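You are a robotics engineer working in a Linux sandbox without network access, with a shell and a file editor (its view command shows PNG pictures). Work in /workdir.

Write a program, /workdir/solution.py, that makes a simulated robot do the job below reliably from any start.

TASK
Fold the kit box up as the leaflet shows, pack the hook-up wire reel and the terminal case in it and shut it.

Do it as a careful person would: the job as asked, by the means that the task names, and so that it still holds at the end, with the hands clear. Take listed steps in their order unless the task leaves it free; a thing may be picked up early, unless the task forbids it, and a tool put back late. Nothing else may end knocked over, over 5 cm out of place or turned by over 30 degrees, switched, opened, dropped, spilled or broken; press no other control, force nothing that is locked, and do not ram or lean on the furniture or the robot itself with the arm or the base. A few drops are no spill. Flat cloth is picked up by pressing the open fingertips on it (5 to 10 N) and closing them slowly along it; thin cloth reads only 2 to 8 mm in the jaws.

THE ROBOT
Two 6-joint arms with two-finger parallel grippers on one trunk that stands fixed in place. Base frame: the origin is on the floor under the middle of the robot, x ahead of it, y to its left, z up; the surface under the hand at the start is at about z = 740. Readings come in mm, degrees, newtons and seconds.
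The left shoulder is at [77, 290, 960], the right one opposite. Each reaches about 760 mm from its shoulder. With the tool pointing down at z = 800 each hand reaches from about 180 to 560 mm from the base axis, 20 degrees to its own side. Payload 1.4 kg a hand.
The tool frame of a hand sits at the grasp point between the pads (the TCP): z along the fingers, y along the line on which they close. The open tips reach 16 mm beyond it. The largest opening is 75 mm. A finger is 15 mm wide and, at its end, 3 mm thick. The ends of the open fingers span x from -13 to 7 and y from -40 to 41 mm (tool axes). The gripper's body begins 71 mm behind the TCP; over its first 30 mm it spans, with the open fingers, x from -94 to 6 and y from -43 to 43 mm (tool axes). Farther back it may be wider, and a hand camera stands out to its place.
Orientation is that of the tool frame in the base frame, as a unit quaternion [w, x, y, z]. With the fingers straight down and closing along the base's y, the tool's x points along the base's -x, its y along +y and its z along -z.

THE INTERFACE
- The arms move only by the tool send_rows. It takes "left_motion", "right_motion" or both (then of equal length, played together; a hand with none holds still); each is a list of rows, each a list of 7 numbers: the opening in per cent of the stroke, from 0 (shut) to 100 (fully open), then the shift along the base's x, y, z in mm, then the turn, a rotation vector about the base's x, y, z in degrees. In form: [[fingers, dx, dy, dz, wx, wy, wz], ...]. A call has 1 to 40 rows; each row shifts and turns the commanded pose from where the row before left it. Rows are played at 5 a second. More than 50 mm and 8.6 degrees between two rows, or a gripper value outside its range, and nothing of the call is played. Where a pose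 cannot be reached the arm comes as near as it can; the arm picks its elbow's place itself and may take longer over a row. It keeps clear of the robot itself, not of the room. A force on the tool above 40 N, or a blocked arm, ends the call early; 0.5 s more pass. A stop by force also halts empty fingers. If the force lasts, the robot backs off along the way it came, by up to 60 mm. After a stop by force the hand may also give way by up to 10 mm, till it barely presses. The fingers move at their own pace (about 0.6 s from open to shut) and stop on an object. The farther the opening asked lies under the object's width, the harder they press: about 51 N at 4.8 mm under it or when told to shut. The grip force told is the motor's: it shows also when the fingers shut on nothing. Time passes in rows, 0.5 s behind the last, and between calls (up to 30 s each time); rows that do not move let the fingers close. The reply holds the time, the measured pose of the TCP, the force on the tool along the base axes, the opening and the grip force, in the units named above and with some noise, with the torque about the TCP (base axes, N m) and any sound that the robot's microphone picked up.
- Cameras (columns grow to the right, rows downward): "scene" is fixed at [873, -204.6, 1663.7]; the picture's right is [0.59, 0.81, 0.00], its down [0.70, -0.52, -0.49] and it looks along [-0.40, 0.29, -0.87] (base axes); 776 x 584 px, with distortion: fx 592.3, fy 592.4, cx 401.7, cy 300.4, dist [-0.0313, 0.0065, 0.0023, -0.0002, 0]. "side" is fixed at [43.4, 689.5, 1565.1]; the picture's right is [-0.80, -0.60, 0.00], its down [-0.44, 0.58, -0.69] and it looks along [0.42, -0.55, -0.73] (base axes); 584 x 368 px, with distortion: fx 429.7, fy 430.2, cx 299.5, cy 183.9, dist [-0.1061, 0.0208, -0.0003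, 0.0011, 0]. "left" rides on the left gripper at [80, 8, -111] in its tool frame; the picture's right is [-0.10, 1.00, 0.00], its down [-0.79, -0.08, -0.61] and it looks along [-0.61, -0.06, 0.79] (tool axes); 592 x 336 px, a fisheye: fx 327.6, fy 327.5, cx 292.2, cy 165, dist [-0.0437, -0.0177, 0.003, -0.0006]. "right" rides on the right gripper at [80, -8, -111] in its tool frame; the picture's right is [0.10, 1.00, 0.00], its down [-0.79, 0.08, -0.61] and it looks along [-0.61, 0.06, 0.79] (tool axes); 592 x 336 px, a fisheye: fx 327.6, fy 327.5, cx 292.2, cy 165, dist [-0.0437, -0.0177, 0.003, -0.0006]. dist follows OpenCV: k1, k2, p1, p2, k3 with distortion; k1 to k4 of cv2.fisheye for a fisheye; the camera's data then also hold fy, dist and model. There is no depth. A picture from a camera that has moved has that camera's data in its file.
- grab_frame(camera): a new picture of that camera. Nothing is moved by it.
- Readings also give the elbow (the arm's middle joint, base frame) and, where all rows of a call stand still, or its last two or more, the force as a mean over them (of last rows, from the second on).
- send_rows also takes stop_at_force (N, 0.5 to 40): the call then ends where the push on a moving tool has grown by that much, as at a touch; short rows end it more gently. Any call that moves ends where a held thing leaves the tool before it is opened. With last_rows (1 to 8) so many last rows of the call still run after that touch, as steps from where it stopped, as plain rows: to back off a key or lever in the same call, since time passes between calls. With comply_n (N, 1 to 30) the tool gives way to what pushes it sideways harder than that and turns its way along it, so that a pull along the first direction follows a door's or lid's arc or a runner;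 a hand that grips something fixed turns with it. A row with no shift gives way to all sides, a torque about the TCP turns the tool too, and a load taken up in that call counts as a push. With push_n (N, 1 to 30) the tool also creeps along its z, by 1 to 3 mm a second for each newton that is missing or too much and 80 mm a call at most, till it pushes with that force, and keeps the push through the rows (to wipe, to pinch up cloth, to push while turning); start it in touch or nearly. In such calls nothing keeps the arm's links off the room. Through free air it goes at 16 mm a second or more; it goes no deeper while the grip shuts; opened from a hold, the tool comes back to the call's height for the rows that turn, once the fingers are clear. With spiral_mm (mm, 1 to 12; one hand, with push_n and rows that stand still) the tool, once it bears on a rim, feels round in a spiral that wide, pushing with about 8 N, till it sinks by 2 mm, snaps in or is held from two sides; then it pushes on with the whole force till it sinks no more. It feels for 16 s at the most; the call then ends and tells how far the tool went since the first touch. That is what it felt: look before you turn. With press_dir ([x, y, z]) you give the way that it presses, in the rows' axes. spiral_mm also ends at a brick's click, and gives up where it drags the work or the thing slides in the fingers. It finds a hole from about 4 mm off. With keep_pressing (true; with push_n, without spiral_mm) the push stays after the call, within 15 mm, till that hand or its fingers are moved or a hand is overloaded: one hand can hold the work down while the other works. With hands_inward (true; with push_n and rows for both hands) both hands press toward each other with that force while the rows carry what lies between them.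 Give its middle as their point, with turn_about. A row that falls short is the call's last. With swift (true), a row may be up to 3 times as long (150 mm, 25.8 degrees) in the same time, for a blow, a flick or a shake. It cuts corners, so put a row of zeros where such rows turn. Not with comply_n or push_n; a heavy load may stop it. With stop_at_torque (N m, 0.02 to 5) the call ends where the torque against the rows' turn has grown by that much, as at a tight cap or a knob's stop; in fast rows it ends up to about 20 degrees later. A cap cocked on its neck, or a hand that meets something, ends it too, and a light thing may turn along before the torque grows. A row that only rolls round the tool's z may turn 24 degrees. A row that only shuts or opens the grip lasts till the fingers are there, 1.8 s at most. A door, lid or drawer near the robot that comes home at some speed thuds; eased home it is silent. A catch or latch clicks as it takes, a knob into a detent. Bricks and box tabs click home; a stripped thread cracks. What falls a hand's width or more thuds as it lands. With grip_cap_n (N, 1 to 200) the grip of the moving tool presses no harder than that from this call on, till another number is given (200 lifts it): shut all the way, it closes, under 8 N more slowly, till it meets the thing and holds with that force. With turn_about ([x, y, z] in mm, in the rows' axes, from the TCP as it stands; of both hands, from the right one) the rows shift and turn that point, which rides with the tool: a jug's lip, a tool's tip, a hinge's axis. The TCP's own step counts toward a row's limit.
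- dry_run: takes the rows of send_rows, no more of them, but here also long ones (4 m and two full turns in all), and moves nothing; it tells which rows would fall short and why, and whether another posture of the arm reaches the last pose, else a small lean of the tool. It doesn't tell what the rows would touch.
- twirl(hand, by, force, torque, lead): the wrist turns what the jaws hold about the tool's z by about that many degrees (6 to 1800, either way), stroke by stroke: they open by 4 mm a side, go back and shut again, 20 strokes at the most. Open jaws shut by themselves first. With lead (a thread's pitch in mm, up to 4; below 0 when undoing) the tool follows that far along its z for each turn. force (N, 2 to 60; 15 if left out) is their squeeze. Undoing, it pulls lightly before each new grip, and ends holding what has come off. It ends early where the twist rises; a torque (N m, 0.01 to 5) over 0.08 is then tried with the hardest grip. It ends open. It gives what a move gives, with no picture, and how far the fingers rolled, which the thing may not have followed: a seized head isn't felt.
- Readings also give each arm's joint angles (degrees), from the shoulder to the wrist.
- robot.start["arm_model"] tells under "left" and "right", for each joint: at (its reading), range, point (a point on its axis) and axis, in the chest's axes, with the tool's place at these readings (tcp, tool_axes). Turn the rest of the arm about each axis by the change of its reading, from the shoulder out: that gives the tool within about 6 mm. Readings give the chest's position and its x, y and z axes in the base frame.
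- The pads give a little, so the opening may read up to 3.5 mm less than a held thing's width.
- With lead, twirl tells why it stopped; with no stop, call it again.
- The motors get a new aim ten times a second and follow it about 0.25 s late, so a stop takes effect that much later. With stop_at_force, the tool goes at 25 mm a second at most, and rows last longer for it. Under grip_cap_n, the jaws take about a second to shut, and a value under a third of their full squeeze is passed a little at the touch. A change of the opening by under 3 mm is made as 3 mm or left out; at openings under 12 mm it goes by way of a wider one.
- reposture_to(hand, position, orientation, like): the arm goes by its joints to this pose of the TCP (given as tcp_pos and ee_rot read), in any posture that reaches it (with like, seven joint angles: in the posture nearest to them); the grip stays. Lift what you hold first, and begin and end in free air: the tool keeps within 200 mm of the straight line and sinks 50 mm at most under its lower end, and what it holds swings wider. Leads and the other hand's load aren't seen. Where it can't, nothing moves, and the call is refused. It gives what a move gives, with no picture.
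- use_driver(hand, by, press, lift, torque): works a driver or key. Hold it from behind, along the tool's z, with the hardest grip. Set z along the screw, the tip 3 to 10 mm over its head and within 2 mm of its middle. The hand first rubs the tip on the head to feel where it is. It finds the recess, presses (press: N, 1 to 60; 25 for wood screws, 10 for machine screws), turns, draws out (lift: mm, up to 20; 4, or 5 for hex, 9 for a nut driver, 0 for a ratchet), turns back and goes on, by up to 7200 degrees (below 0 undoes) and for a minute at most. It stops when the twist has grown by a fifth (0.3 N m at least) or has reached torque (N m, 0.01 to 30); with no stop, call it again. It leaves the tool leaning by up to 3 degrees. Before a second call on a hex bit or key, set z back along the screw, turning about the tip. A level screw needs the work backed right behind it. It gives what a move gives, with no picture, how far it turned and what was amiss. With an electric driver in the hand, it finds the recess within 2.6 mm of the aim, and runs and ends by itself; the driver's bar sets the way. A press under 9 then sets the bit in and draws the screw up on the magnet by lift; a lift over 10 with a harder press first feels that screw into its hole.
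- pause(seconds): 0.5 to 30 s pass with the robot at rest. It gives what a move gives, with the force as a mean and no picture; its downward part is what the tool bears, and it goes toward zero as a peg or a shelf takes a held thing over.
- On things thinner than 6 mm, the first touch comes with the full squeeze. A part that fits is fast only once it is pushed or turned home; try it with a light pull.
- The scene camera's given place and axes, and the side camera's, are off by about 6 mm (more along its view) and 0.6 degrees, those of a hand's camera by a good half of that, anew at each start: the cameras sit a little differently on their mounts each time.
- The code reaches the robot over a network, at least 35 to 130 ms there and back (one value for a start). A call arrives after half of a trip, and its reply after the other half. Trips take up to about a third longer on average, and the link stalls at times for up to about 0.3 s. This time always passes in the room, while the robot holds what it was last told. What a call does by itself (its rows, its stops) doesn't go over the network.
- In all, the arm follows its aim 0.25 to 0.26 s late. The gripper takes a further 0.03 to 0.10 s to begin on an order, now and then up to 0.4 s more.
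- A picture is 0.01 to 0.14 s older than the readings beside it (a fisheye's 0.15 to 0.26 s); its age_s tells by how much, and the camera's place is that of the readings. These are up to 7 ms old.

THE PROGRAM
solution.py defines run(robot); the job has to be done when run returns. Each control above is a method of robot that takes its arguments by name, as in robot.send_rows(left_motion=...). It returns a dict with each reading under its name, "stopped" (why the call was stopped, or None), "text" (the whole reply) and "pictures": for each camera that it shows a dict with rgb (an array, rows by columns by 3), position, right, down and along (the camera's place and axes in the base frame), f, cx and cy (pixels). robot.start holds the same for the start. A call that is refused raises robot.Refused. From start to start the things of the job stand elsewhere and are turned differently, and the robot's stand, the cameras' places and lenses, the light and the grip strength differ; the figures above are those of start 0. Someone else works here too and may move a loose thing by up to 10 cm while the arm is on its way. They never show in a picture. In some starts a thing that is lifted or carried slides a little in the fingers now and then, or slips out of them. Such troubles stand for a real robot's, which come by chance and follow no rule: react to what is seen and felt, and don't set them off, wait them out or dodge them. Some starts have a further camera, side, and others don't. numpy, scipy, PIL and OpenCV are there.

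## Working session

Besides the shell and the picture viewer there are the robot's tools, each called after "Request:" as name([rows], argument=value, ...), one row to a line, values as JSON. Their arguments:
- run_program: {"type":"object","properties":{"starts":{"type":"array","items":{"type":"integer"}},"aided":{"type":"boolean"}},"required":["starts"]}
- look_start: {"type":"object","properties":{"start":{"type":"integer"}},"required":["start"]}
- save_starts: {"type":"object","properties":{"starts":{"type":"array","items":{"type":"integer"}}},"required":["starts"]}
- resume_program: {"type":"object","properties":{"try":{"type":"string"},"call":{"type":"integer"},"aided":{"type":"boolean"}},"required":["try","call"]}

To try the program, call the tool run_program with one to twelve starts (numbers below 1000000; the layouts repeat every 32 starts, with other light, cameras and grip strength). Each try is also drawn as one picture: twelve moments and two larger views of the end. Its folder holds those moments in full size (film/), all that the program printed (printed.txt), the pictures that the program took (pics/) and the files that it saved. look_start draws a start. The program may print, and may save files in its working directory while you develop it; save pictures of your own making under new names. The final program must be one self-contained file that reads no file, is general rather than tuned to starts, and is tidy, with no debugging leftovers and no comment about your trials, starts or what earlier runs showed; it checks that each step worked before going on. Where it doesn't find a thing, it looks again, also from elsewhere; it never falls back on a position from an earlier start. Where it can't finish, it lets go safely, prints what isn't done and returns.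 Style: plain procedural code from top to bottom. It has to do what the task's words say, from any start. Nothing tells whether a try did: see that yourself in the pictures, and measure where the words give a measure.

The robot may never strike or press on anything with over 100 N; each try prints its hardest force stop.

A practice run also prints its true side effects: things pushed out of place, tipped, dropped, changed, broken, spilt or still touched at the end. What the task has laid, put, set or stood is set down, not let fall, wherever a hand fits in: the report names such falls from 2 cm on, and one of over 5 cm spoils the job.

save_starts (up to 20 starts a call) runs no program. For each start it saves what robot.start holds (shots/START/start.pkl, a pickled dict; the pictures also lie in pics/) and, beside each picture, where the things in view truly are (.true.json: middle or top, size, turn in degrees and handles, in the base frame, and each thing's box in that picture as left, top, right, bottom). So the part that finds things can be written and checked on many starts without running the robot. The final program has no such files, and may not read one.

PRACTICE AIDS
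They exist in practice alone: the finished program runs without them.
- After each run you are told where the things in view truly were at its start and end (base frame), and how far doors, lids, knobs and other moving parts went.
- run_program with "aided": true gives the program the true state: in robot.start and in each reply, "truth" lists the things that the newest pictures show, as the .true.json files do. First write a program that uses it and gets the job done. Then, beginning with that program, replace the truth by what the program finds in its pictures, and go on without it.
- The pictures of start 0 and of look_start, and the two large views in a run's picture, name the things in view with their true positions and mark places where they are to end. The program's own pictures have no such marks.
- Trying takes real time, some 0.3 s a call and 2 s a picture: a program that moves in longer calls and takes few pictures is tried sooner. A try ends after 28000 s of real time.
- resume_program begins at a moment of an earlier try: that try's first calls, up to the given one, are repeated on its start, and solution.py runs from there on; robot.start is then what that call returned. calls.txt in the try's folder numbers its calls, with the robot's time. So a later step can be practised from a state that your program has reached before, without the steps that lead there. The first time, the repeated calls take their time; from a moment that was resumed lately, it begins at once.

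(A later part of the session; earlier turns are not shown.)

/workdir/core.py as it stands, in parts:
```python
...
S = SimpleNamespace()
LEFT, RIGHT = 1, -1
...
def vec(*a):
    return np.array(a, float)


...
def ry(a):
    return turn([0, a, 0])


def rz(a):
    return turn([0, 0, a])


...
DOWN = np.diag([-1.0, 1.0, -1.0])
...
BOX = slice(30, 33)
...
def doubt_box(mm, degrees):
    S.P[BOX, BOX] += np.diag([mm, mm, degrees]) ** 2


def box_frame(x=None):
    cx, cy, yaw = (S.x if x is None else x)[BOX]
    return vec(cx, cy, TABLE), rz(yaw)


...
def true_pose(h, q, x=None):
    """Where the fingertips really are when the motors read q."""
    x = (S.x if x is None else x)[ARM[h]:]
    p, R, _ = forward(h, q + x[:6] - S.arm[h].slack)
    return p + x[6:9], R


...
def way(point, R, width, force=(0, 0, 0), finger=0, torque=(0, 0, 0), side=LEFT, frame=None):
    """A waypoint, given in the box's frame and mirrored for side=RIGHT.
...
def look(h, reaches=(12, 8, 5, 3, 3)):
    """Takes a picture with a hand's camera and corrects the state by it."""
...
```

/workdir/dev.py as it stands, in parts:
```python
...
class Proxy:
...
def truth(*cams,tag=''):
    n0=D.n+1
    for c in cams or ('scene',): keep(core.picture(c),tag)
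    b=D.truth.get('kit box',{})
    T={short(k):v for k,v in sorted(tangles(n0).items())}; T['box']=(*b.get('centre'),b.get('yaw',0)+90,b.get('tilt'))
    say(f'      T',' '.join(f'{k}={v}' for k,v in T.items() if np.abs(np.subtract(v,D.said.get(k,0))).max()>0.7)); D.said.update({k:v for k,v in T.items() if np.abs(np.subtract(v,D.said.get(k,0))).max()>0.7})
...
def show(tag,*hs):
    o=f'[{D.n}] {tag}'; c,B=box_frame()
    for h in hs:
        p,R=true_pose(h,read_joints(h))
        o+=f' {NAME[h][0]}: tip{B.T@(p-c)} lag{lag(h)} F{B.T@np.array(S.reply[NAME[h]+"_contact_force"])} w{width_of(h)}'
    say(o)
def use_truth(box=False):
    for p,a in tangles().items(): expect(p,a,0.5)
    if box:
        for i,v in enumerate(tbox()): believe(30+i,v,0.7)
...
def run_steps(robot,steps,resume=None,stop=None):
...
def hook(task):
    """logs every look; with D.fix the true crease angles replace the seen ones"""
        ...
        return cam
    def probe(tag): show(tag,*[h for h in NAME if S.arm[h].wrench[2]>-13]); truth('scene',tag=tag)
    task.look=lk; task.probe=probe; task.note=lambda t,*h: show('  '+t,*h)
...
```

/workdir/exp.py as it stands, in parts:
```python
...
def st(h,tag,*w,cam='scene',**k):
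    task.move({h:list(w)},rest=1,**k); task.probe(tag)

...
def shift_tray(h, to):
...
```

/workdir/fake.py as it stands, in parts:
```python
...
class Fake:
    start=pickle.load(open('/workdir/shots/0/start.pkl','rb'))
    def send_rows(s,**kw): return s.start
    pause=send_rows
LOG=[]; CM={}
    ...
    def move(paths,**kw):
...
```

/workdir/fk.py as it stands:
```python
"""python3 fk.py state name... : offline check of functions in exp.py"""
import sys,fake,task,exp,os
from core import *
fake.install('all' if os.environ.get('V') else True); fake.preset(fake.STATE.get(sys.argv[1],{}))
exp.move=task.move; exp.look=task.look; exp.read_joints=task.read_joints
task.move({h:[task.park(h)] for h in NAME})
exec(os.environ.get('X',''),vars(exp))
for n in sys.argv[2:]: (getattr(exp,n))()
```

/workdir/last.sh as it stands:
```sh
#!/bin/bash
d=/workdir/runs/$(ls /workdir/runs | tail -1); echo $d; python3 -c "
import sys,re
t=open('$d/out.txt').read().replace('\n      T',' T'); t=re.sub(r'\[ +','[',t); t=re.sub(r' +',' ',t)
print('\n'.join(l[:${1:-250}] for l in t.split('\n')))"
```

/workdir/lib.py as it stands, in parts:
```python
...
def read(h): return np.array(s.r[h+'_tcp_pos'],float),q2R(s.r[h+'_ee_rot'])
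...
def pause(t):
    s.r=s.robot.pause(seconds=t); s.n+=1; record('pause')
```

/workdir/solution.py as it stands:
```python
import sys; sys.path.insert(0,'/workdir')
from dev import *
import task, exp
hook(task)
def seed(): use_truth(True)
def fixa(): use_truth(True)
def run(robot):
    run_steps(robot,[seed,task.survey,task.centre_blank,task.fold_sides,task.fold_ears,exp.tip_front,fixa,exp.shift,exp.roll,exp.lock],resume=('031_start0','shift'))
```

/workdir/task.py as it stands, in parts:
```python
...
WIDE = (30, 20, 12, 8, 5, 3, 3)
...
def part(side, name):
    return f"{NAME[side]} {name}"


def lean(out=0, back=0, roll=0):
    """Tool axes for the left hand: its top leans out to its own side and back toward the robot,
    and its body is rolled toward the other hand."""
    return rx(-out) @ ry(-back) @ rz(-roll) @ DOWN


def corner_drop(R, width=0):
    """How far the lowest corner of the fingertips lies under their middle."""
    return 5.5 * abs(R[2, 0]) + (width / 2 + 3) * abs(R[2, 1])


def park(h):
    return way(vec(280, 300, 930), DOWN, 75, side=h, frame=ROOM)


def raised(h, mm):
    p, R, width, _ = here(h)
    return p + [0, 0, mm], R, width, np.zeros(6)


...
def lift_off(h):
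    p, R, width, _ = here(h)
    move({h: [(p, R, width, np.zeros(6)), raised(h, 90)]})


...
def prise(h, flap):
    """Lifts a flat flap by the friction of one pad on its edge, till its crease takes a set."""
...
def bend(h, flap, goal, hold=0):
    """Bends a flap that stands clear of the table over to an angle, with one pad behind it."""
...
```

```bash
cd /workdir
cat >> exp.py <<'EOF'

def click():
    h = LEFT
    def tip(z, down=0):
        return way(vec(-61, 0, z), DOWN, 0, (0, 0, -down), side=h)
    task.move({h: [tip(110), tip(65)]}, spin=8)
    task.move({h: [tip(53)]}, speed=4)
    for d in (10,18,26,33):
        task.move({h: [tip(52, d)]}, rest=2); show('',h); truth('left')
    task.move({h: [tip(52), tip(110)]}, rest=1); truth('left')

def tip_back(h=RIGHT, end=1, angle=70, back=50):
    task.move({LEFT:[park(LEFT)]})
    R = ry(-back) @ DOWN
    grip, crease = vec(42 * end, 81.5, 18), vec(66.6 * end, 81.5, 1.5)
    def tipped(a, width=0, force=0, torque=0, height=0):
        Q = ry(a * end)
        lever, F = Q @ (grip - crease), vec(0, 0, -force)
        return way(crease + lever + [0, 0, height], Q @ R, width, F, torque=np.cross(-lever / 1000, F) + [0, end * torque, 0], side=h)
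    task.move({h: [tipped(0, 26, height=110), tipped(0, 26, height=50)]}, spin=8, rest=1)
    task.move({h: [tipped(0, 26)]}, speed=10)
    task.move({h: [tipped(0)]}, rest=4)
    task.probe('pinched')
    st(h,'10',tipped(0,0,10), tipped(10,0,10,.3),spin=4)
    st(h,'up',*[tipped(a,0,10,.3) for a in np.linspace(10,angle,7)[1:]],spin=4)
    for t in (0,4,8,16,30,60):
        for k in range(int(np.ceil(t/30))): S.robot.pause(seconds=min(t,30))
        st(h,f'held {t}',*[tipped(a,0,3) for a in np.linspace(angle,0,7)],spin=8)
        if t<60: st(h,'up',*[tipped(a,0,10,.3) for a in np.linspace(0,angle,7)[1:]],spin=8)
    st(h,'open',tipped(0),tipped(0,26),tipped(0,26),tipped(0,26,height=10),tipped(0,26,height=110))
EOF
sed -i "s/task.probe(\"free\")$/task.probe(\"free\")/" exp.py
python3 - <<'EOF'
s=open('/workdir/fake.py').read()
s=s.replace("    pause=send_rows","    pause=send_rows")
open('/workdir/fake.py','w').write(s)
s=open('/workdir/fk.py').read()
s=s.replace("exp.move=task.move;","exp.truth=exp.show=lambda *a,**k:None; exp.move=task.move;")
open('/workdir/fk.py','w').write(s)
s=open('/workdir/dev.py').read()
s=s.replace("if S.arm[h].wrench[2]>-13]","if S.arm[h].wrench[2]>-13 and true_pose(h,S.arm[h].q)[0][2]<920]")
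open('/workdir/dev.py','w').write(s)
EOF
X="S.x[BOX]=454,-19,0" python3 fk.py raise_back click tip_back | head -20
```

```text
click:94 gap (191, 'w5', 'body') lim (11, 'l', 4) low (152, 'body') box (101, 'body', 'front wall') plat (158, 'finger')
click:98 gap (191, 'w5', 'body') lim (11, 'l', 4) low (134, 'body') box (83, 'body', 'front wall') plat (142, 'cam')
tip_back:109 gap (307, 'body', 'w5') lim (54, 'r', 3) low (18, 'cam') box (18, 'body', 'right side') plat (184, 'cam')
tip_back:110 gap (314, 'finger', 'w5') lim (54, 'r', 3) low (18, 'cam') box (18, 'body', 'right side') plat (184, 'cam')
st:8 gap (325, 'finger', 'w5') lim (52, 'r', 3) low (17, 'cam') box (16, 'body', 'right side') plat (139, 'cam')Traceback (most recent call last):
  File "/workdir/fk.py", line 8, in <module>
    for n in sys.argv[2:]: (getattr(exp,n))()
                           ~~~~~~~~~~~~~~~~^^
  File "/workdir/exp.py", line 113, in tip_back
    st(h,'up',*[tipped(a,0,10,.3) for a in np.linspace(10,angle,7)[1:]],spin=4)
    ~~^^^^^^^^^^^^^^^^^^^^^^^^^^^^^^^^^^^^^^^^^^^^^^^^^^^^^^^^^^^^^^^^^^^^^^^^^
  File "/workdir/exp.py", line 8, in st
    task.move({h:list(w)},rest=1,**k); task.probe(tag)
    ~~~~~~~~~^^^^^^^^^^^^^^^^^^^^^^^^
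  File "/workdir/fake.py", line 21, in move
    LOG.clear(); fr=sys._getframe(1); r=move0(paths,**kw); g=(999,); lim=(999,); low=(999,); box=(999,); plat=(999,)
                                        ~~~~~^^^^^^^^^^^^
  File "/workdir/core.py", line 308, in move
    step = {h: rows_to(h, a[0] + (b[0] - a[0]) * t, turn(turn_of(b[1] @ a[1].T) * t) @ a[1],
               ~~~~~~~^^^^^^^^^^^^^^^^^^^^^^^^^^^^^^^^^^^^^^^^^^^^^^^^^^^^^^^^^^^^^^^^^^^^^^
                       a[2] + (b[2] - a[2]) * t, a[3] + (b[3] - a[3]) * t) for h, (a, b) in legs.items()}
                       ^^^^^^^^^^^^^^^^^^^^^^^^^^^^^^^^^^^^^^^^^^^^^^^^^^^
  File "/workdir/fake.py", line 19, in rows
    r=rows0(h,*a); CM[h]=inverse(h,*S.arm[h].sent,S.arm[h].q)[0]; LOG.append((h,dict(CM),{k:(S.arm[k].q.copy(),S.arm[k].width) for k in NAME})); return r
  File "/workdir/core.py", line 287, in rows_to
    raise GiveUp(f"the {NAME[h]} hand can't reach {p.round()}")
core.GiveUp: the right hand can't reach [ 517. -100.  771.]
```

```bash
cd /workdir; cat >> exp.py <<'EOF'
def near():
    task.move({LEFT:[park(LEFT)]})
    shift_tray(RIGHT,vec(335,0,0))
EOF
sed -i "s/angle=70, back=50/angle=65, back=45/" exp.py
X="S.x[BOX]=454,-19,0" python3 fk.py raise_back click near tip_back | head -12
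sed -i "s/exp.lock\]/exp.lock,fixb,exp.click,exp.near,exp.tip_back]/; s/resume=.*/resume=('033_start0','lock'))/; s/^def run/def fixb(): truth('scene'); use_truth(True)\ndef run/" solution.py
```

```text
click:94 gap (191, 'w5', 'body') lim (11, 'l', 4) low (152, 'body') box (101, 'body', 'front wall') plat (158, 'finger')
click:98 gap (191, 'w5', 'body') lim (11, 'l', 4) low (134, 'body') box (83, 'body', 'front wall') plat (142, 'cam')
st:8 gap (279, 'finger', 'w5') lim (36, 'r', 3) low (31, 'cam') box (12, 'cam', 'right side') plat (39, 'cam')
st:8 gap (291, 'finger', 'w5') lim (8, 'r', 4) low (76, 'cam') box (26, 'cam', 'right side') plat (59, 'cam')
st:8 gap (273, 'finger', 'w5') lim (4, 'r', 4) low (31, 'cam') box (12, 'cam', 'right side') plat (56, 'cam')
st:8 gap (289, 'finger', 'w5') lim (8, 'r', 4) low (62, 'cam') box (13, 'cam', 'right side') plat (46, 'cam')
st:8 gap (273, 'finger', 'w5') lim (4, 'r', 4) low (31, 'cam') box (12, 'cam', 'right side') plat (56, 'cam')
st:8 gap (289, 'finger', 'w5') lim (8, 'r', 4) low (62, 'cam') box (13, 'cam', 'right side') plat (46, 'cam')
st:8 gap (273, 'finger', 'w5') lim (4, 'r', 4) low (31, 'cam') box (12, 'cam', 'right side') plat (56, 'cam')
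st:8 gap (289, 'finger', 'w5') lim (8, 'r', 4) low (62, 'cam') box (13, 'cam', 'right side') plat (46, 'cam')
st:8 gap (273, 'finger', 'w5') lim (4, 'r', 4) low (31, 'cam') box (12, 'cam', 'right side') plat (56, 'cam')
st:8 gap (289, 'finger', 'w5') lim (8, 'r', 4) low (62, 'cam') box (13, 'cam', 'right side') plat (46, 'cam')
```

```bash
cd /workdir; sed -i "s/angle=65, back=45/angle=60, back=43/; s/vec(335,0,0)/vec(345,0,0)/" exp.py
X="S.x[BOX]=454,-19,0" python3 fk.py raise_back click near tip_back | sed -n 3,6p
```

```text
st:8 gap (294, 'finger', 'w5') lim (10, 'r', 4) low (79, 'cam') box (29, 'cam', 'right side') plat (71, 'cam')
st:8 gap (274, 'finger', 'w5') lim (7, 'r', 4) low (36, 'cam') box (15, 'cam', 'right side') plat (69, 'cam')
st:8 gap (292, 'finger', 'w5') lim (10, 'r', 4) low (64, 'cam') box (15, 'cam', 'right side') plat (57, 'cam')
st:8 gap (274, 'finger', 'w5') lim (7, 'r', 4) low (36, 'cam') box (15, 'cam', 'right side') plat (69, 'cam')
```

Request:
resume_program(try="033_start0", call=219, aided=true)

```text
start 0: the program ran to its end; ended at 383 s after 27 calls; force stops 0; side effects: kb right side is still touched; picture: runs/034_start0/film.png
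truly, at the start (base frame, mm): kit box middle [400.0, -46.0, 741.0], turned -103.0 degrees; hook-up wire reel middle [387.0, -248.0, 749.0], turned -128.0 degrees; kit box inside top [401.0, -46.0, 743.0], turned -103.0 degrees; terminal case middle [378.0, 189.0, 749.0], turned -97.0 degrees; kit box right front ear middle [287.0, -129.0, 741.0], turned to -0.0 degrees (shut 90.0, open 0.0); kit box left front ear middle [333.0, 77.0, 741.0], turned to -0.0 degrees (shut 90.0, open 0.0); kit box right side middle [377.0, -149.0, 741.0], turned to -0.0 degrees (shut 90.0, open 0.0); kit box front wall middle [311.0, -26.0, 741.0], turned to -0.0 degrees (shut 90.0, open 0.0); kit box wall top middle [284.0, -20.0, 741.0], turned to -0.0 degrees (shut 90.0, open 0.0); kit box inner wall middle [258.0, -14.0, 741.0], turned to 0.0 degrees (shut 90.0, open 0.0); kit box left side middle [423.0, 57.0, 741.0], turned to -0.0 degrees (shut 90.0, open 0.0); kit box right back ear middle [465.0, -169.0, 741.0], turned to 0.0 degrees (shut 90.0, open 0.0); kit box back wall middle [488.0, -66.0, 741.0], turned to -0.0 degrees (shut 90.0, open 0.0); kit box left back ear middle [511.0, 37.0, 741.0], turned to 0.0 degrees (shut 90.0, open 0.0); kit box right lid wing middle [554.0, -178.0, 741.0], turned to 0.0 degrees (shut 90.0, open 0.0); kit box lid middle [572.0, -84.0, 741.0], turned to -0.0 degrees (shut 90.0, open 0.0)
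truly, at the end (base frame, mm): kit box middle [347.0, 6.0, 753.0], turned -90.0 degrees; hook-up wire reel middle [387.0, -248.0, 749.0], turned -128.0 degrees; kit box inside top [349.0, 6.0, 754.0], turned -90.0 degrees; terminal case middle [378.0, 189.0, 749.0], turned -97.0 degrees; kit box right side middle [351.0, -76.0, 777.0], turned to 90.1 degrees (shut 90.0, open 0.0); kit box right back ear middle [416.0, -49.0, 765.0], turned to 84.7 degrees (shut 90.0, open 0.0); kit box right front ear middle [289.0, -47.0, 788.0], turned to 89.6 degrees (shut 90.0, open 0.0); kit box back wall middle [436.0, 6.0, 741.0], turned to 10.3 degrees (shut 90.0, open 0.0); kit box inner wall middle [292.0, 6.0, 788.0], turned to 88.8 degrees (shut 90.0, open 0.0); kit box front wall middle [285.0, 6.0, 789.0], turned to 89.4 degrees (shut 90.0, open 0.0); kit box wall top middle [293.0, 6.0, 812.0], turned to 90.4 degrees (shut 90.0, open 0.0); kit box left back ear middle [416.0, 61.0, 765.0], turned to 83.7 degrees (shut 90.0, open 0.0); kit box right lid wing middle [525.0, -89.0, 742.0], turned to 0.2 degrees (shut 90.0, open 0.0); kit box lid middle [522.0, 5.0, 742.0], turned to 0.0 degrees (shut 90.0, open 0.0); kit box left front ear middle [289.0, 58.0, 789.0], turned to 89.6 degrees (shut 90.0, open 0.0); kit box left side middle [351.0, 87.0, 777.0], turned to 89.2 degrees (shut 90.0, open 0.0)
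truly, parts that move: kit box right front ear turns from 90 (shut) to 0 (open) degrees: -0 at the start, -0 to 98.3 on the way, 89.6 at the end; kit box left front ear turns from 90 (shut) to 0 (open) degrees: -0 at the start, -0 to 97.7 on the way, 89.6 at the end; kit box right side turns from 90 (shut) to 0 (open) degrees: -0 at the start, -0 to 90.3 on the way, 90.1 at the end; kit box front wall turns from 90 (shut) to 0 (open) degrees: -0 at the start, -0 to 91 on the way, 89.4 at the end; kit box wall top turns from 90 (shut) to 0 (open) degrees: -0 at the start, -0 to 98 on the way, 90.4 at the end; kit box inner wall turns from 90 (shut) to 0 (open) degrees: 0 at the start, 0 to 110.3 on the way, 88.8 at the end; kit box left side turns from 90 (shut) to 0 (open) degrees: -0 at the start, -0 to 90.3 on the way, 89.2 at the end; kit box right back ear turns from 90 (shut) to 0 (open) degrees: 0 at the start, 0 to 85.5 on the way, 84.7 at the end
```

```bash
cd /workdir; ./last.sh
```

```text
/workdir/runs/034_start0
 T fw=89.6 iw=103.2 lbe=83.7 lfe=89.6 ls=88.7 rbe=84.7 rfe=89.6 rs=89.0 wt=75.7 box=(454.0, -19.0, 742.0, 0.0, 0)
== checkpoint fixb call 220 t=344.3 cpu=1
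[223] !! ['heard: click, click']
[223] l: tip[-60.7 1.5 52.7] lag[0.3 1.5 0.7] F[0.4 -1.2 13.1] w0.0 T iw=97.1 wt=82.0
[225] l: tip[-60.9 1.8 51.6] lag[0.1 1.8 -0.4] F[1.5 -0.7 22.8] w0.0 T iw=89.6 wt=89.5
[227] l: tip[-63.8 3.6 47.1] lag[-2.8 3.6 -4.9] F[-0.4 -0.3 29.8] w0.0 T 
[229] !! ['stopped in row 3 (left hand): the arm was blocked (hand on something outside); the commanded pose is now the measured one']
[229] l: tip[-66.7 3.6 52.3] lag[0. 0. 0.] F[0.1 -0.2 0.3] w0.0 T iw=88.7 wt=90.4 box=(453.0, -20.0, 742.0, 0.0, 0) T 
== checkpoint click call 232 t=356.4 cpu=1
[239] look r 121/221 box [346.6 1. -0.1] err [0.6 -1. -0.1] wt=76~0/90.4 iw=103~0/88.8
== checkpoint near call 239 t=374.1 cpu=1
[243] pinched r: tip[44.1 -76.9 14. ] lag[2.1 4.6 -4. ] F[-0. 0.1 0.8] w2.2 T box=(346.0, 6.0, 742.0, 0.0, 0)
[245] 10 r: tip[47.2 -75.8 18.1] lag[2. 5.7 -3.9] F[-0.9 0.5 12.8] w2.2 T bw=10.3 rs=90.1 box=(347.0, 6.0, 753.0, 0.0, 10)
y", line 113, in tip_back
 st(h,'up',*[tipped(a,0,10,.3) for a in np.linspace(10,angle,7)[1:]],spin=4)
 ~~^^^^^^^^^^^^^^^^^^^^^^^^^^^^^^^^^^^^^^^^^^^^^^^^^^^^^^^^^^^^^^^^^^^^^^^^^
 File "/workdir/exp.py", line 8, in st
 task.move({h:list(w)},rest=1,**k); task.probe(tag)
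 ~~~~~~~~~^^^^^^^^^^^^^^^^^^^^^^^^
 File "/workdir/core.py", line 308, in move
 step = {h: rows_to(h, a[0] + (b[0] - a[0]) * t, turn(turn_of(b[1] @ a[1].T) * t) @ a[1],
 ~~~~~~~^^^^^^^^^^^^^^^^^^^^^^^^^^^^^^^^^^^^^^^^^^^^^^^^^^^^^^^^^^^^^^^^^^^^^^
 a[2] + (b[2] - a[2]) * t, a[3] + (b[3] - a[3]) * t) for h, (a, b) in legs.items()}
 ^^^^^^^^^^^^^^^^^^^^^^^^^^^^^^^^^^^^^^^^^^^^^^^^^^^
 File "/workdir/core.py", line 287, in rows_to
 raise GiveUp(f"the {NAME[h]} hand can't reach {p.round()}")
core.GiveUp: the right hand can't reach [415. -81. 771.]
```

```bash
cd /workdir
sed -i "s/angle=60, back=43/angle=48, back=43/" exp.py
sed -i "s/resume=.*/resume=('034_start0','near'))/" solution.py
```

```text
(no output)
```

Request:
resume_program(try="034_start0", call=239, aided=true)

```text
start 0: the program ran to its end; ended at 544 s after 39 calls; force stops 0; side effects: none; picture: runs/035_start0/film.png
truly, at the start (base frame, mm): kit box middle [400.0, -46.0, 741.0], turned -103.0 degrees; hook-up wire reel middle [387.0, -248.0, 749.0], turned -128.0 degrees; kit box inside top [401.0, -46.0, 743.0], turned -103.0 degrees; terminal case middle [378.0, 189.0, 749.0], turned -97.0 degrees; kit box right front ear middle [287.0, -129.0, 741.0], turned to -0.0 degrees (shut 90.0, open 0.0); kit box left front ear middle [333.0, 77.0, 741.0], turned to -0.0 degrees (shut 90.0, open 0.0); kit box right side middle [377.0, -149.0, 741.0], turned to -0.0 degrees (shut 90.0, open 0.0); kit box front wall middle [311.0, -26.0, 741.0], turned to -0.0 degrees (shut 90.0, open 0.0); kit box wall top middle [284.0, -20.0, 741.0], turned to -0.0 degrees (shut 90.0, open 0.0); kit box inner wall middle [258.0, -14.0, 741.0], turned to 0.0 degrees (shut 90.0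, open 0.0); kit box left side middle [423.0, 57.0, 741.0], turned to -0.0 degrees (shut 90.0, open 0.0); kit box right back ear middle [465.0, -169.0, 741.0], turned to 0.0 degrees (shut 90.0, open 0.0); kit box back wall middle [488.0, -66.0, 741.0], turned to -0.0 degrees (shut 90.0, open 0.0); kit box left back ear middle [511.0, 37.0, 741.0], turned to 0.0 degrees (shut 90.0, open 0.0); kit box right lid wing middle [554.0, -178.0, 741.0], turned to 0.0 degrees (shut 90.0, open 0.0); kit box lid middle [572.0, -84.0, 741.0], turned to -0.0 degrees (shut 90.0, open 0.0)
truly, at the end (base frame, mm): kit box middle [345.0, 3.0, 741.0], turned -90.0 degrees; hook-up wire reel middle [387.0, -248.0, 749.0], turned -128.0 degrees; kit box inside top [347.0, 3.0, 743.0], turned -90.0 degrees; terminal case middle [378.0, 189.0, 749.0], turned -97.0 degrees; kit box right side middle [346.0, -78.0, 766.0], turned to 90.3 degrees (shut 90.0, open 0.0); kit box right back ear middle [411.0, -51.0, 765.0], turned to 85.0 degrees (shut 90.0, open 0.0); kit box right front ear middle [282.0, -49.0, 765.0], turned to 89.6 degrees (shut 90.0, open 0.0); kit box wall top middle [282.0, 3.0, 790.0], turned to 90.2 degrees (shut 90.0, open 0.0); kit box back wall middle [434.0, 4.0, 751.0], turned to 22.1 degrees (shut 90.0, open 0.0); kit box right lid wing middle [517.0, -90.0, 784.0], turned to 0.7 degrees (shut 90.0, open 0.0); kit box inner wall middle [285.0, 3.0, 766.0], turned to 88.9 degrees (shut 90.0, open 0.0); kit box front wall middle [278.0, 3.0, 766.0], turned to 89.4 degrees (shut 90.0, open 0.0); kit box left back ear middle [411.0, 59.0, 766.0], turned to 84.1 degrees (shut 90.0, open 0.0); kit box lid middle [513.0, 5.0, 783.0], turned to -0.0 degrees (shut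 90.0, open 0.0); kit box left side middle [345.0, 85.0, 766.0], turned to 89.2 degrees (shut 90.0, open 0.0); kit box lid flap middle [588.0, 5.0, 813.0], turned to 0.0 degrees (shut 90.0, open 0.0)
truly, parts that move: kit box right front ear turns from 90 (shut) to 0 (open) degrees: -0 at the start, -0 to 89.6 on the way, 89.6 at the end; kit box left front ear turns from 90 (shut) to 0 (open) degrees: -0 at the start, -0 to -0 on the way, -0 at the end; kit box right side turns from 90 (shut) to 0 (open) degrees: -0 at the start, -0 to 90.3 on the way, 90.3 at the end; kit box front wall turns from 90 (shut) to 0 (open) degrees: -0 at the start, -0 to 89.7 on the way, 89.4 at the end; kit box wall top turns from 90 (shut) to 0 (open) degrees: -0 at the start, -0 to 90.4 on the way, 90.2 at the end; kit box inner wall turns from 90 (shut) to 0 (open) degrees: 0 at the start, 0 to 103.2 on the way, 88.9 at the end; kit box left side turns from 90 (shut) to 0 (open) degrees: -0 at the start, -0 to 89.2 on the way, 89.2 at the end; kit box right back ear turns from 90 (shut) to 0 (open) degrees: 0 at the start, 0 to 86.9 on the way, 85 at the end
```

```bash
cd /workdir; ./last.sh
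```

```text
/workdir/runs/035_start0
[243] pinched r: tip[44.3 -76.4 14.4] lag[2.3 5.1 -3.6] F[0.5 1.5 0.6] w2.2 T fw=89.4 iw=88.8 lbe=83.7 ls=89.2 rbe=84.7 rfe=89.6 rs=89.5 wt=90.4 box=(346.0, 6.0, 742.0, 0.0, 0)
[245] 10 r: tip[47.7 -75.4 18.6] lag[2.5 6.2 -3.4] F[-1.2 -0.9 12.2] w2.2 T bw=10.2 box=(347.0, 6.0, 753.0, 0.0, 10)
[247] up r: tip[60.1 -76.1 28.2] lag[-2.3 5.4 -2.6] F[-2.4 -0.2 11.2] w2.2 T bw=48.8 lbe=86.2 rbe=86.5 box=(369.0, 6.0, 792.0, 0.0, 49)
[249] held 0 r: tip[43.3 -76.7 15.1] lag[1.3 4.8 -2.9] F[-0.4 -0.3 1.9] w2.2 T bw=18.0 lbe=84.1 rbe=85.0 rlw=0.8 box=(344.0, 5.0, 742.0, 0.0, 0)
[251] up r: tip[59. -76.8 28.5] lag[-3.4 4.7 -2.3] F[-0.3 0.2 10.2] w2.2 T bw=49.3 lbe=86.3 rbe=86.7 box=(368.0, 5.0, 793.0, 0.0, 49)
[254] held 4 r: tip[42.6 -77. 15.5] lag[0.6 4.5 -2.5] F[1.4 0.4 1.7] w2.2 T bw=21.8 lbe=84.1 rbe=85.1 box=(343.0, 5.0, 742.0, 0.0, 1)
[256] up r: tip[58.3 -76.8 28.8] lag[-4.1 4.7 -2. ] F[-2. 0.9 11.3] w2.2 T bw=49.4 lbe=86.3 rbe=86.9 box=(367.0, 5.0, 793.0, 0.0, 49)
[259] held 8 r: tip[41.4 -77.4 15.6] lag[-0.6 4.1 -2.4] F[0.1 0.3 2.9] w2.2 T bw=22.5 lbe=84.1 rbe=85.1 box=(342.0, 4.0, 743.0, 1.0, 1)
[261] up r: tip[57.9 -77.4 29.4] lag[-4.5 4.1 -1.5] F[-1.8 0.2 11. ] w2.2 T bw=49.6 lbe=86.3 rbe=86.8 box=(367.0, 5.0, 793.0, 0.0, 49)
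[264] held 16 r: tip[41.3 -77.3 16.2] lag[-0.7 4.2 -1.8] F[1. 0. 0.6] w2.2 T bw=22.7 lbe=84.1 rbe=85.1 box=(342.0, 4.0, 743.0, 1.0, 1)
[266] up r: tip[58. -77.6 29.8] lag[-4.4 3.9 -1. ] F[-1.1 -0. 11. ] w2.2 T bw=49.2 lbe=86.2 rbe=86.8 box=(367.0, 4.0, 792.0, 0.0, 49)
[269] held 30 r: tip[40.9 -77.9 16.4] lag[-1.1 3.6 -1.6] F[1.3 0.8 1.1] w2.2 T bw=22.6 lbe=84.1 rbe=85.1 box=(342.0, 4.0, 743.0, 1.0, 1)
[271] up r: tip[58.2 -77.8 29.9] lag[-4.2 3.7 -1. ] F[-3. -1.4 11.4] w2.2 T bw=49.6 lbe=86.3 rbe=86.9 box=(367.0, 4.0, 792.0, 0.0, 49)
[275] held 60 r: tip[41.2 -78.5 16.3] lag[-0.8 3. -1.7] F[0.3 -0.3 2.5] w2.2 T bw=22.6 lbe=84.1 rbe=85.0 rs=90.3 box=(342.0, 3.0, 743.0, 1.0, 1)
[277] open r: tip[47.7 -76.7 130. ] lag[5.7 4.8 2. ] F[0.3 -0.4 -1.7] w26.0 T box=(345.0, 3.0, 741.0, 0.0, 0)
== checkpoint tip_back call 278 t=543.6 cpu=2
```

```bash
cd /workdir
cat >> exp.py <<'EOF'

def turned():
    o, B = box_frame()
    return o, B @ rz(180)
def carry(h, at, to, height=30):
    start = S.x[BOX].copy()
    pivot = lambda p: p[:2] + (rz(p[2]) @ vec(100, 0, 0))[:2]
    a, b = pivot(start), pivot(to)
    path = [at(0, height)]
    for t in np.linspace(0, 1, 2 + int(abs(to[2] - start[2]) / 15))[1:]:
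        yaw = start[2] + (to[2] - start[2]) * t
        S.x[BOX] = *(a + (b - a) * t - (rz(yaw) @ vec(100, 0, 0))[:2]), yaw
        path.append(at(0, height))
    task.move({h: path + [at(0, 6)]}, speed=15)
    task.move({h: [at(0)]}, speed=4, rest=1)
def turn_round():
    for h, frame, u, back, to in ((RIGHT, box_frame, 42, 35, vec(350, -100, 90)), (LEFT, turned, -42, 25, vec(560, 0, 180))):
        def at(width, height=0):
            return way(vec(u, 81.5, 18 + height), lean(back=back), width, side=h, frame=frame())
        task.move({-h: [park(-h)]}, speed=35, spin=8)
        task.move({h: [at(26, 110), at(26, 50)]}, spin=8)
        task.move({h: [at(26)]}, speed=10)
        task.move({h: [at(0)]}, rest=4)
        carry(h, at, to)
        task.move({h: [at(26), at(26), at(26, 10), at(26, 110)]}, rest=1)
        doubt_box(3, 2); task.look(h, WIDE); task.probe('turned')
EOF
X="S.x[BOX]=345,3,0; expect('back wall',22,1)" V=1 python3 fk.py raise_back turn_round
```

```text
<module>:6 gap (187, 'w5', 'w5') lim (18, 'r', 4) low (277, 'body') box (226, 'body', 'front wall') plat (148, 'finger')
turn_round:141 gap (500, 'w4', 'w4') lim (21, 'l', 4) low (277, 'body') box (226, 'body', 'front wall') plat (148, 'finger')
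turn_round:142 gap (264, 'finger', 'w5') lim (29, 'r', 4) low (106, 'cam') box (56, 'cam', 'right side') plat (88, 'cam')
turn_round:143 gap (264, 'finger', 'w5') lim (49, 'r', 3) low (56, 'cam') box (13, 'cam', 'right side') plat (87, 'cam')
turn_round:144 gap (268, 'finger', 'w5') lim (49, 'r', 3) low (56, 'cam') box (13, 'cam', 'right side') plat (87, 'cam')
carry:135 gap (263, 'finger', 'w5') lim (45, 'r', 3) low (62, 'cam') box (12, 'cam', 'right side') plat (93, 'cam')
carry:136 gap (312, 'finger', 'body') lim (56, 'r', 5) low (56, 'cam') box (11, 'cam', 'right side') plat (234, 'body')
turn_round:146 gap (287, 'finger', 'body') lim (46, 'r', 4) low (56, 'cam') box (11, 'cam', 'right side') plat (234, 'body')
turn_round:141 gap (313, 'finger', 'body') lim (20, 'r', 4) low (188, 'cam') box (144, 'cam', 'right side') plat (146, 'finger')
turn_round:142 gap (163, 'body', 'finger') lim (23, 'l', 4) low (129, 'cam') box (78, 'cam', 'right lid wing') plat (153, 'finger')
turn_round:143 gap (181, 'body', 'finger') lim (45, 'l', 4) low (79, 'cam') box (32, 'cam', 'right lid wing') plat (233, 'body')
turn_round:144 gap (195, 'body', 'finger') lim (52, 'l', 4) low (79, 'cam') box (32, 'cam', 'right lid wing') plat (233, 'body')
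carry:135 gap (181, 'body', 'finger') lim (48, 'l', 4) low (85, 'cam') box (37, 'cam', 'right lid wing') plat (234, 'cam')
carry:136 gap (318, 'w4', 'body') lim (63, 'l', 4) low (79, 'cam') box (31, 'cam', 'right lid wing') plat (234, 'cam')
turn_round:146 gap (317, 'w4', 'body') lim (42, 'l', 4) low (79, 'cam') box (31, 'cam', 'right lid wing') plat (234, 'cam')
```

```bash
cd /workdir; cat >> exp.py <<'EOF'

def hold_at(h, frame, spot, back, force=20, side=None):
    R = lean(out=28, back=back)
    spot = vec(*spot, 3 + corner_drop(R))
    task.move({h: [way(spot + [0, 0, 100], R, 0, side=h, frame=frame), way(spot + [0, 0, 10], R, 0, side=h, frame=frame)]}, spin=8)
    task.move({h: [way(spot, R, 0, side=h, frame=frame), way(spot, R, 0, (0, 0, -force), side=h, frame=frame)]}, speed=5)
def wings():
    for h in (LEFT, RIGHT):
        o, B = box_frame()
        task.move({h: [way(vec(190, 140, 130), lean(out=8, back=18), 40, side=h)]}, spin=8)
        hold_at(-h, (o, B), (190, 16), 20)
        w = SimpleNamespace(name=part(h, "lid wing"), length=40, torque=0.145, tilt=25, stance=lean(back=18), finger=1, frame=(o + B @ vec(191, 77 * h, 1.5), B))
        prise(h, w)
        bend(h, w, 70); task.look(h, WIDE)
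        bend(h, w, 168, hold=7)
        task.move({h: [raised(h, 60)]}); task.probe('wing')
        lift_off(-h)
def turn90():
    h = RIGHT
    def at(width, height=0):
        return way(vec(42, 81.5, 20 + height), lean(back=25), width, side=h)
    task.move({-h: [park(-h)]}, speed=35, spin=8)
    task.move({h: [at(26, 110), at(26, 50)]}, spin=8)
    task.move({h: [at(26)]}, speed=10)
    task.move({h: [at(0)]}, rest=4)
    carry(h, at, vec(350, -130, 90))
    task.move({h: [at(26), at(26), at(26, 10), at(26, 110)]}, rest=1)
    doubt_box(3, 2); task.look(h, WIDE); task.probe('turned')
def lidflap():
    h = LEFT
    o, B = box_frame(); W = B @ rz(-90)
    task.move({h: [way(vec(0, 290, 130), lean(out=8), 40, frame=(o, W))]}, spin=8)
    hold_at(-h, (o, W), (-10, -170), 5)
    w = SimpleNamespace(name="lid flap", length=40, torque=0.15, tilt=25, stance=DOWN, finger=1, frame=(o + B @ vec(237.6, 0, 1.5), W))
    prise(h, w)
    bend(h, w, 70); task.look(h, WIDE)
    bend(h, w, 168, hold=8)
    task.move({h: [raised(h, 60)]}); task.probe('flap')
    lift_off(-h)
EOF
X="S.x[BOX]=346,3,0" python3 fk.py raise_back wings turn90 lidflap
cat > solution.py <<'EOF'
import sys; sys.path.insert(0,'/workdir')
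from dev import *
import task, exp
hook(task)
def fixb(): truth('scene'); use_truth(True)
def run(robot):
    run_steps(robot,[fixb,exp.wings,exp.turn90,exp.lidflap],resume=('034_start0','near','fixb'))
EOF
```

```text
prise:127 gap (36, 'finger', 'w5') lim (56, 'l', 4) low (78, 'body') box (31, 'cam', 'left back ear') plat (255, 'cam')
prise:127 gap (36, 'w5', 'finger') lim (55, 'r', 4) low (78, 'body') box (31, 'cam', 'right back ear') plat (255, 'cam')
prise:127 gap (32, 'finger', 'w5') lim (58, 'l', 4) low (82, 'body') box (49, 'body', 'right lid wing') plat (111, 'cam')
lift_off:86 gap (40, 'finger', 'finger') lim (63, 'r', 3) low (58, 'body') box (23, 'body', 'right side') plat (59, 'cam')
```

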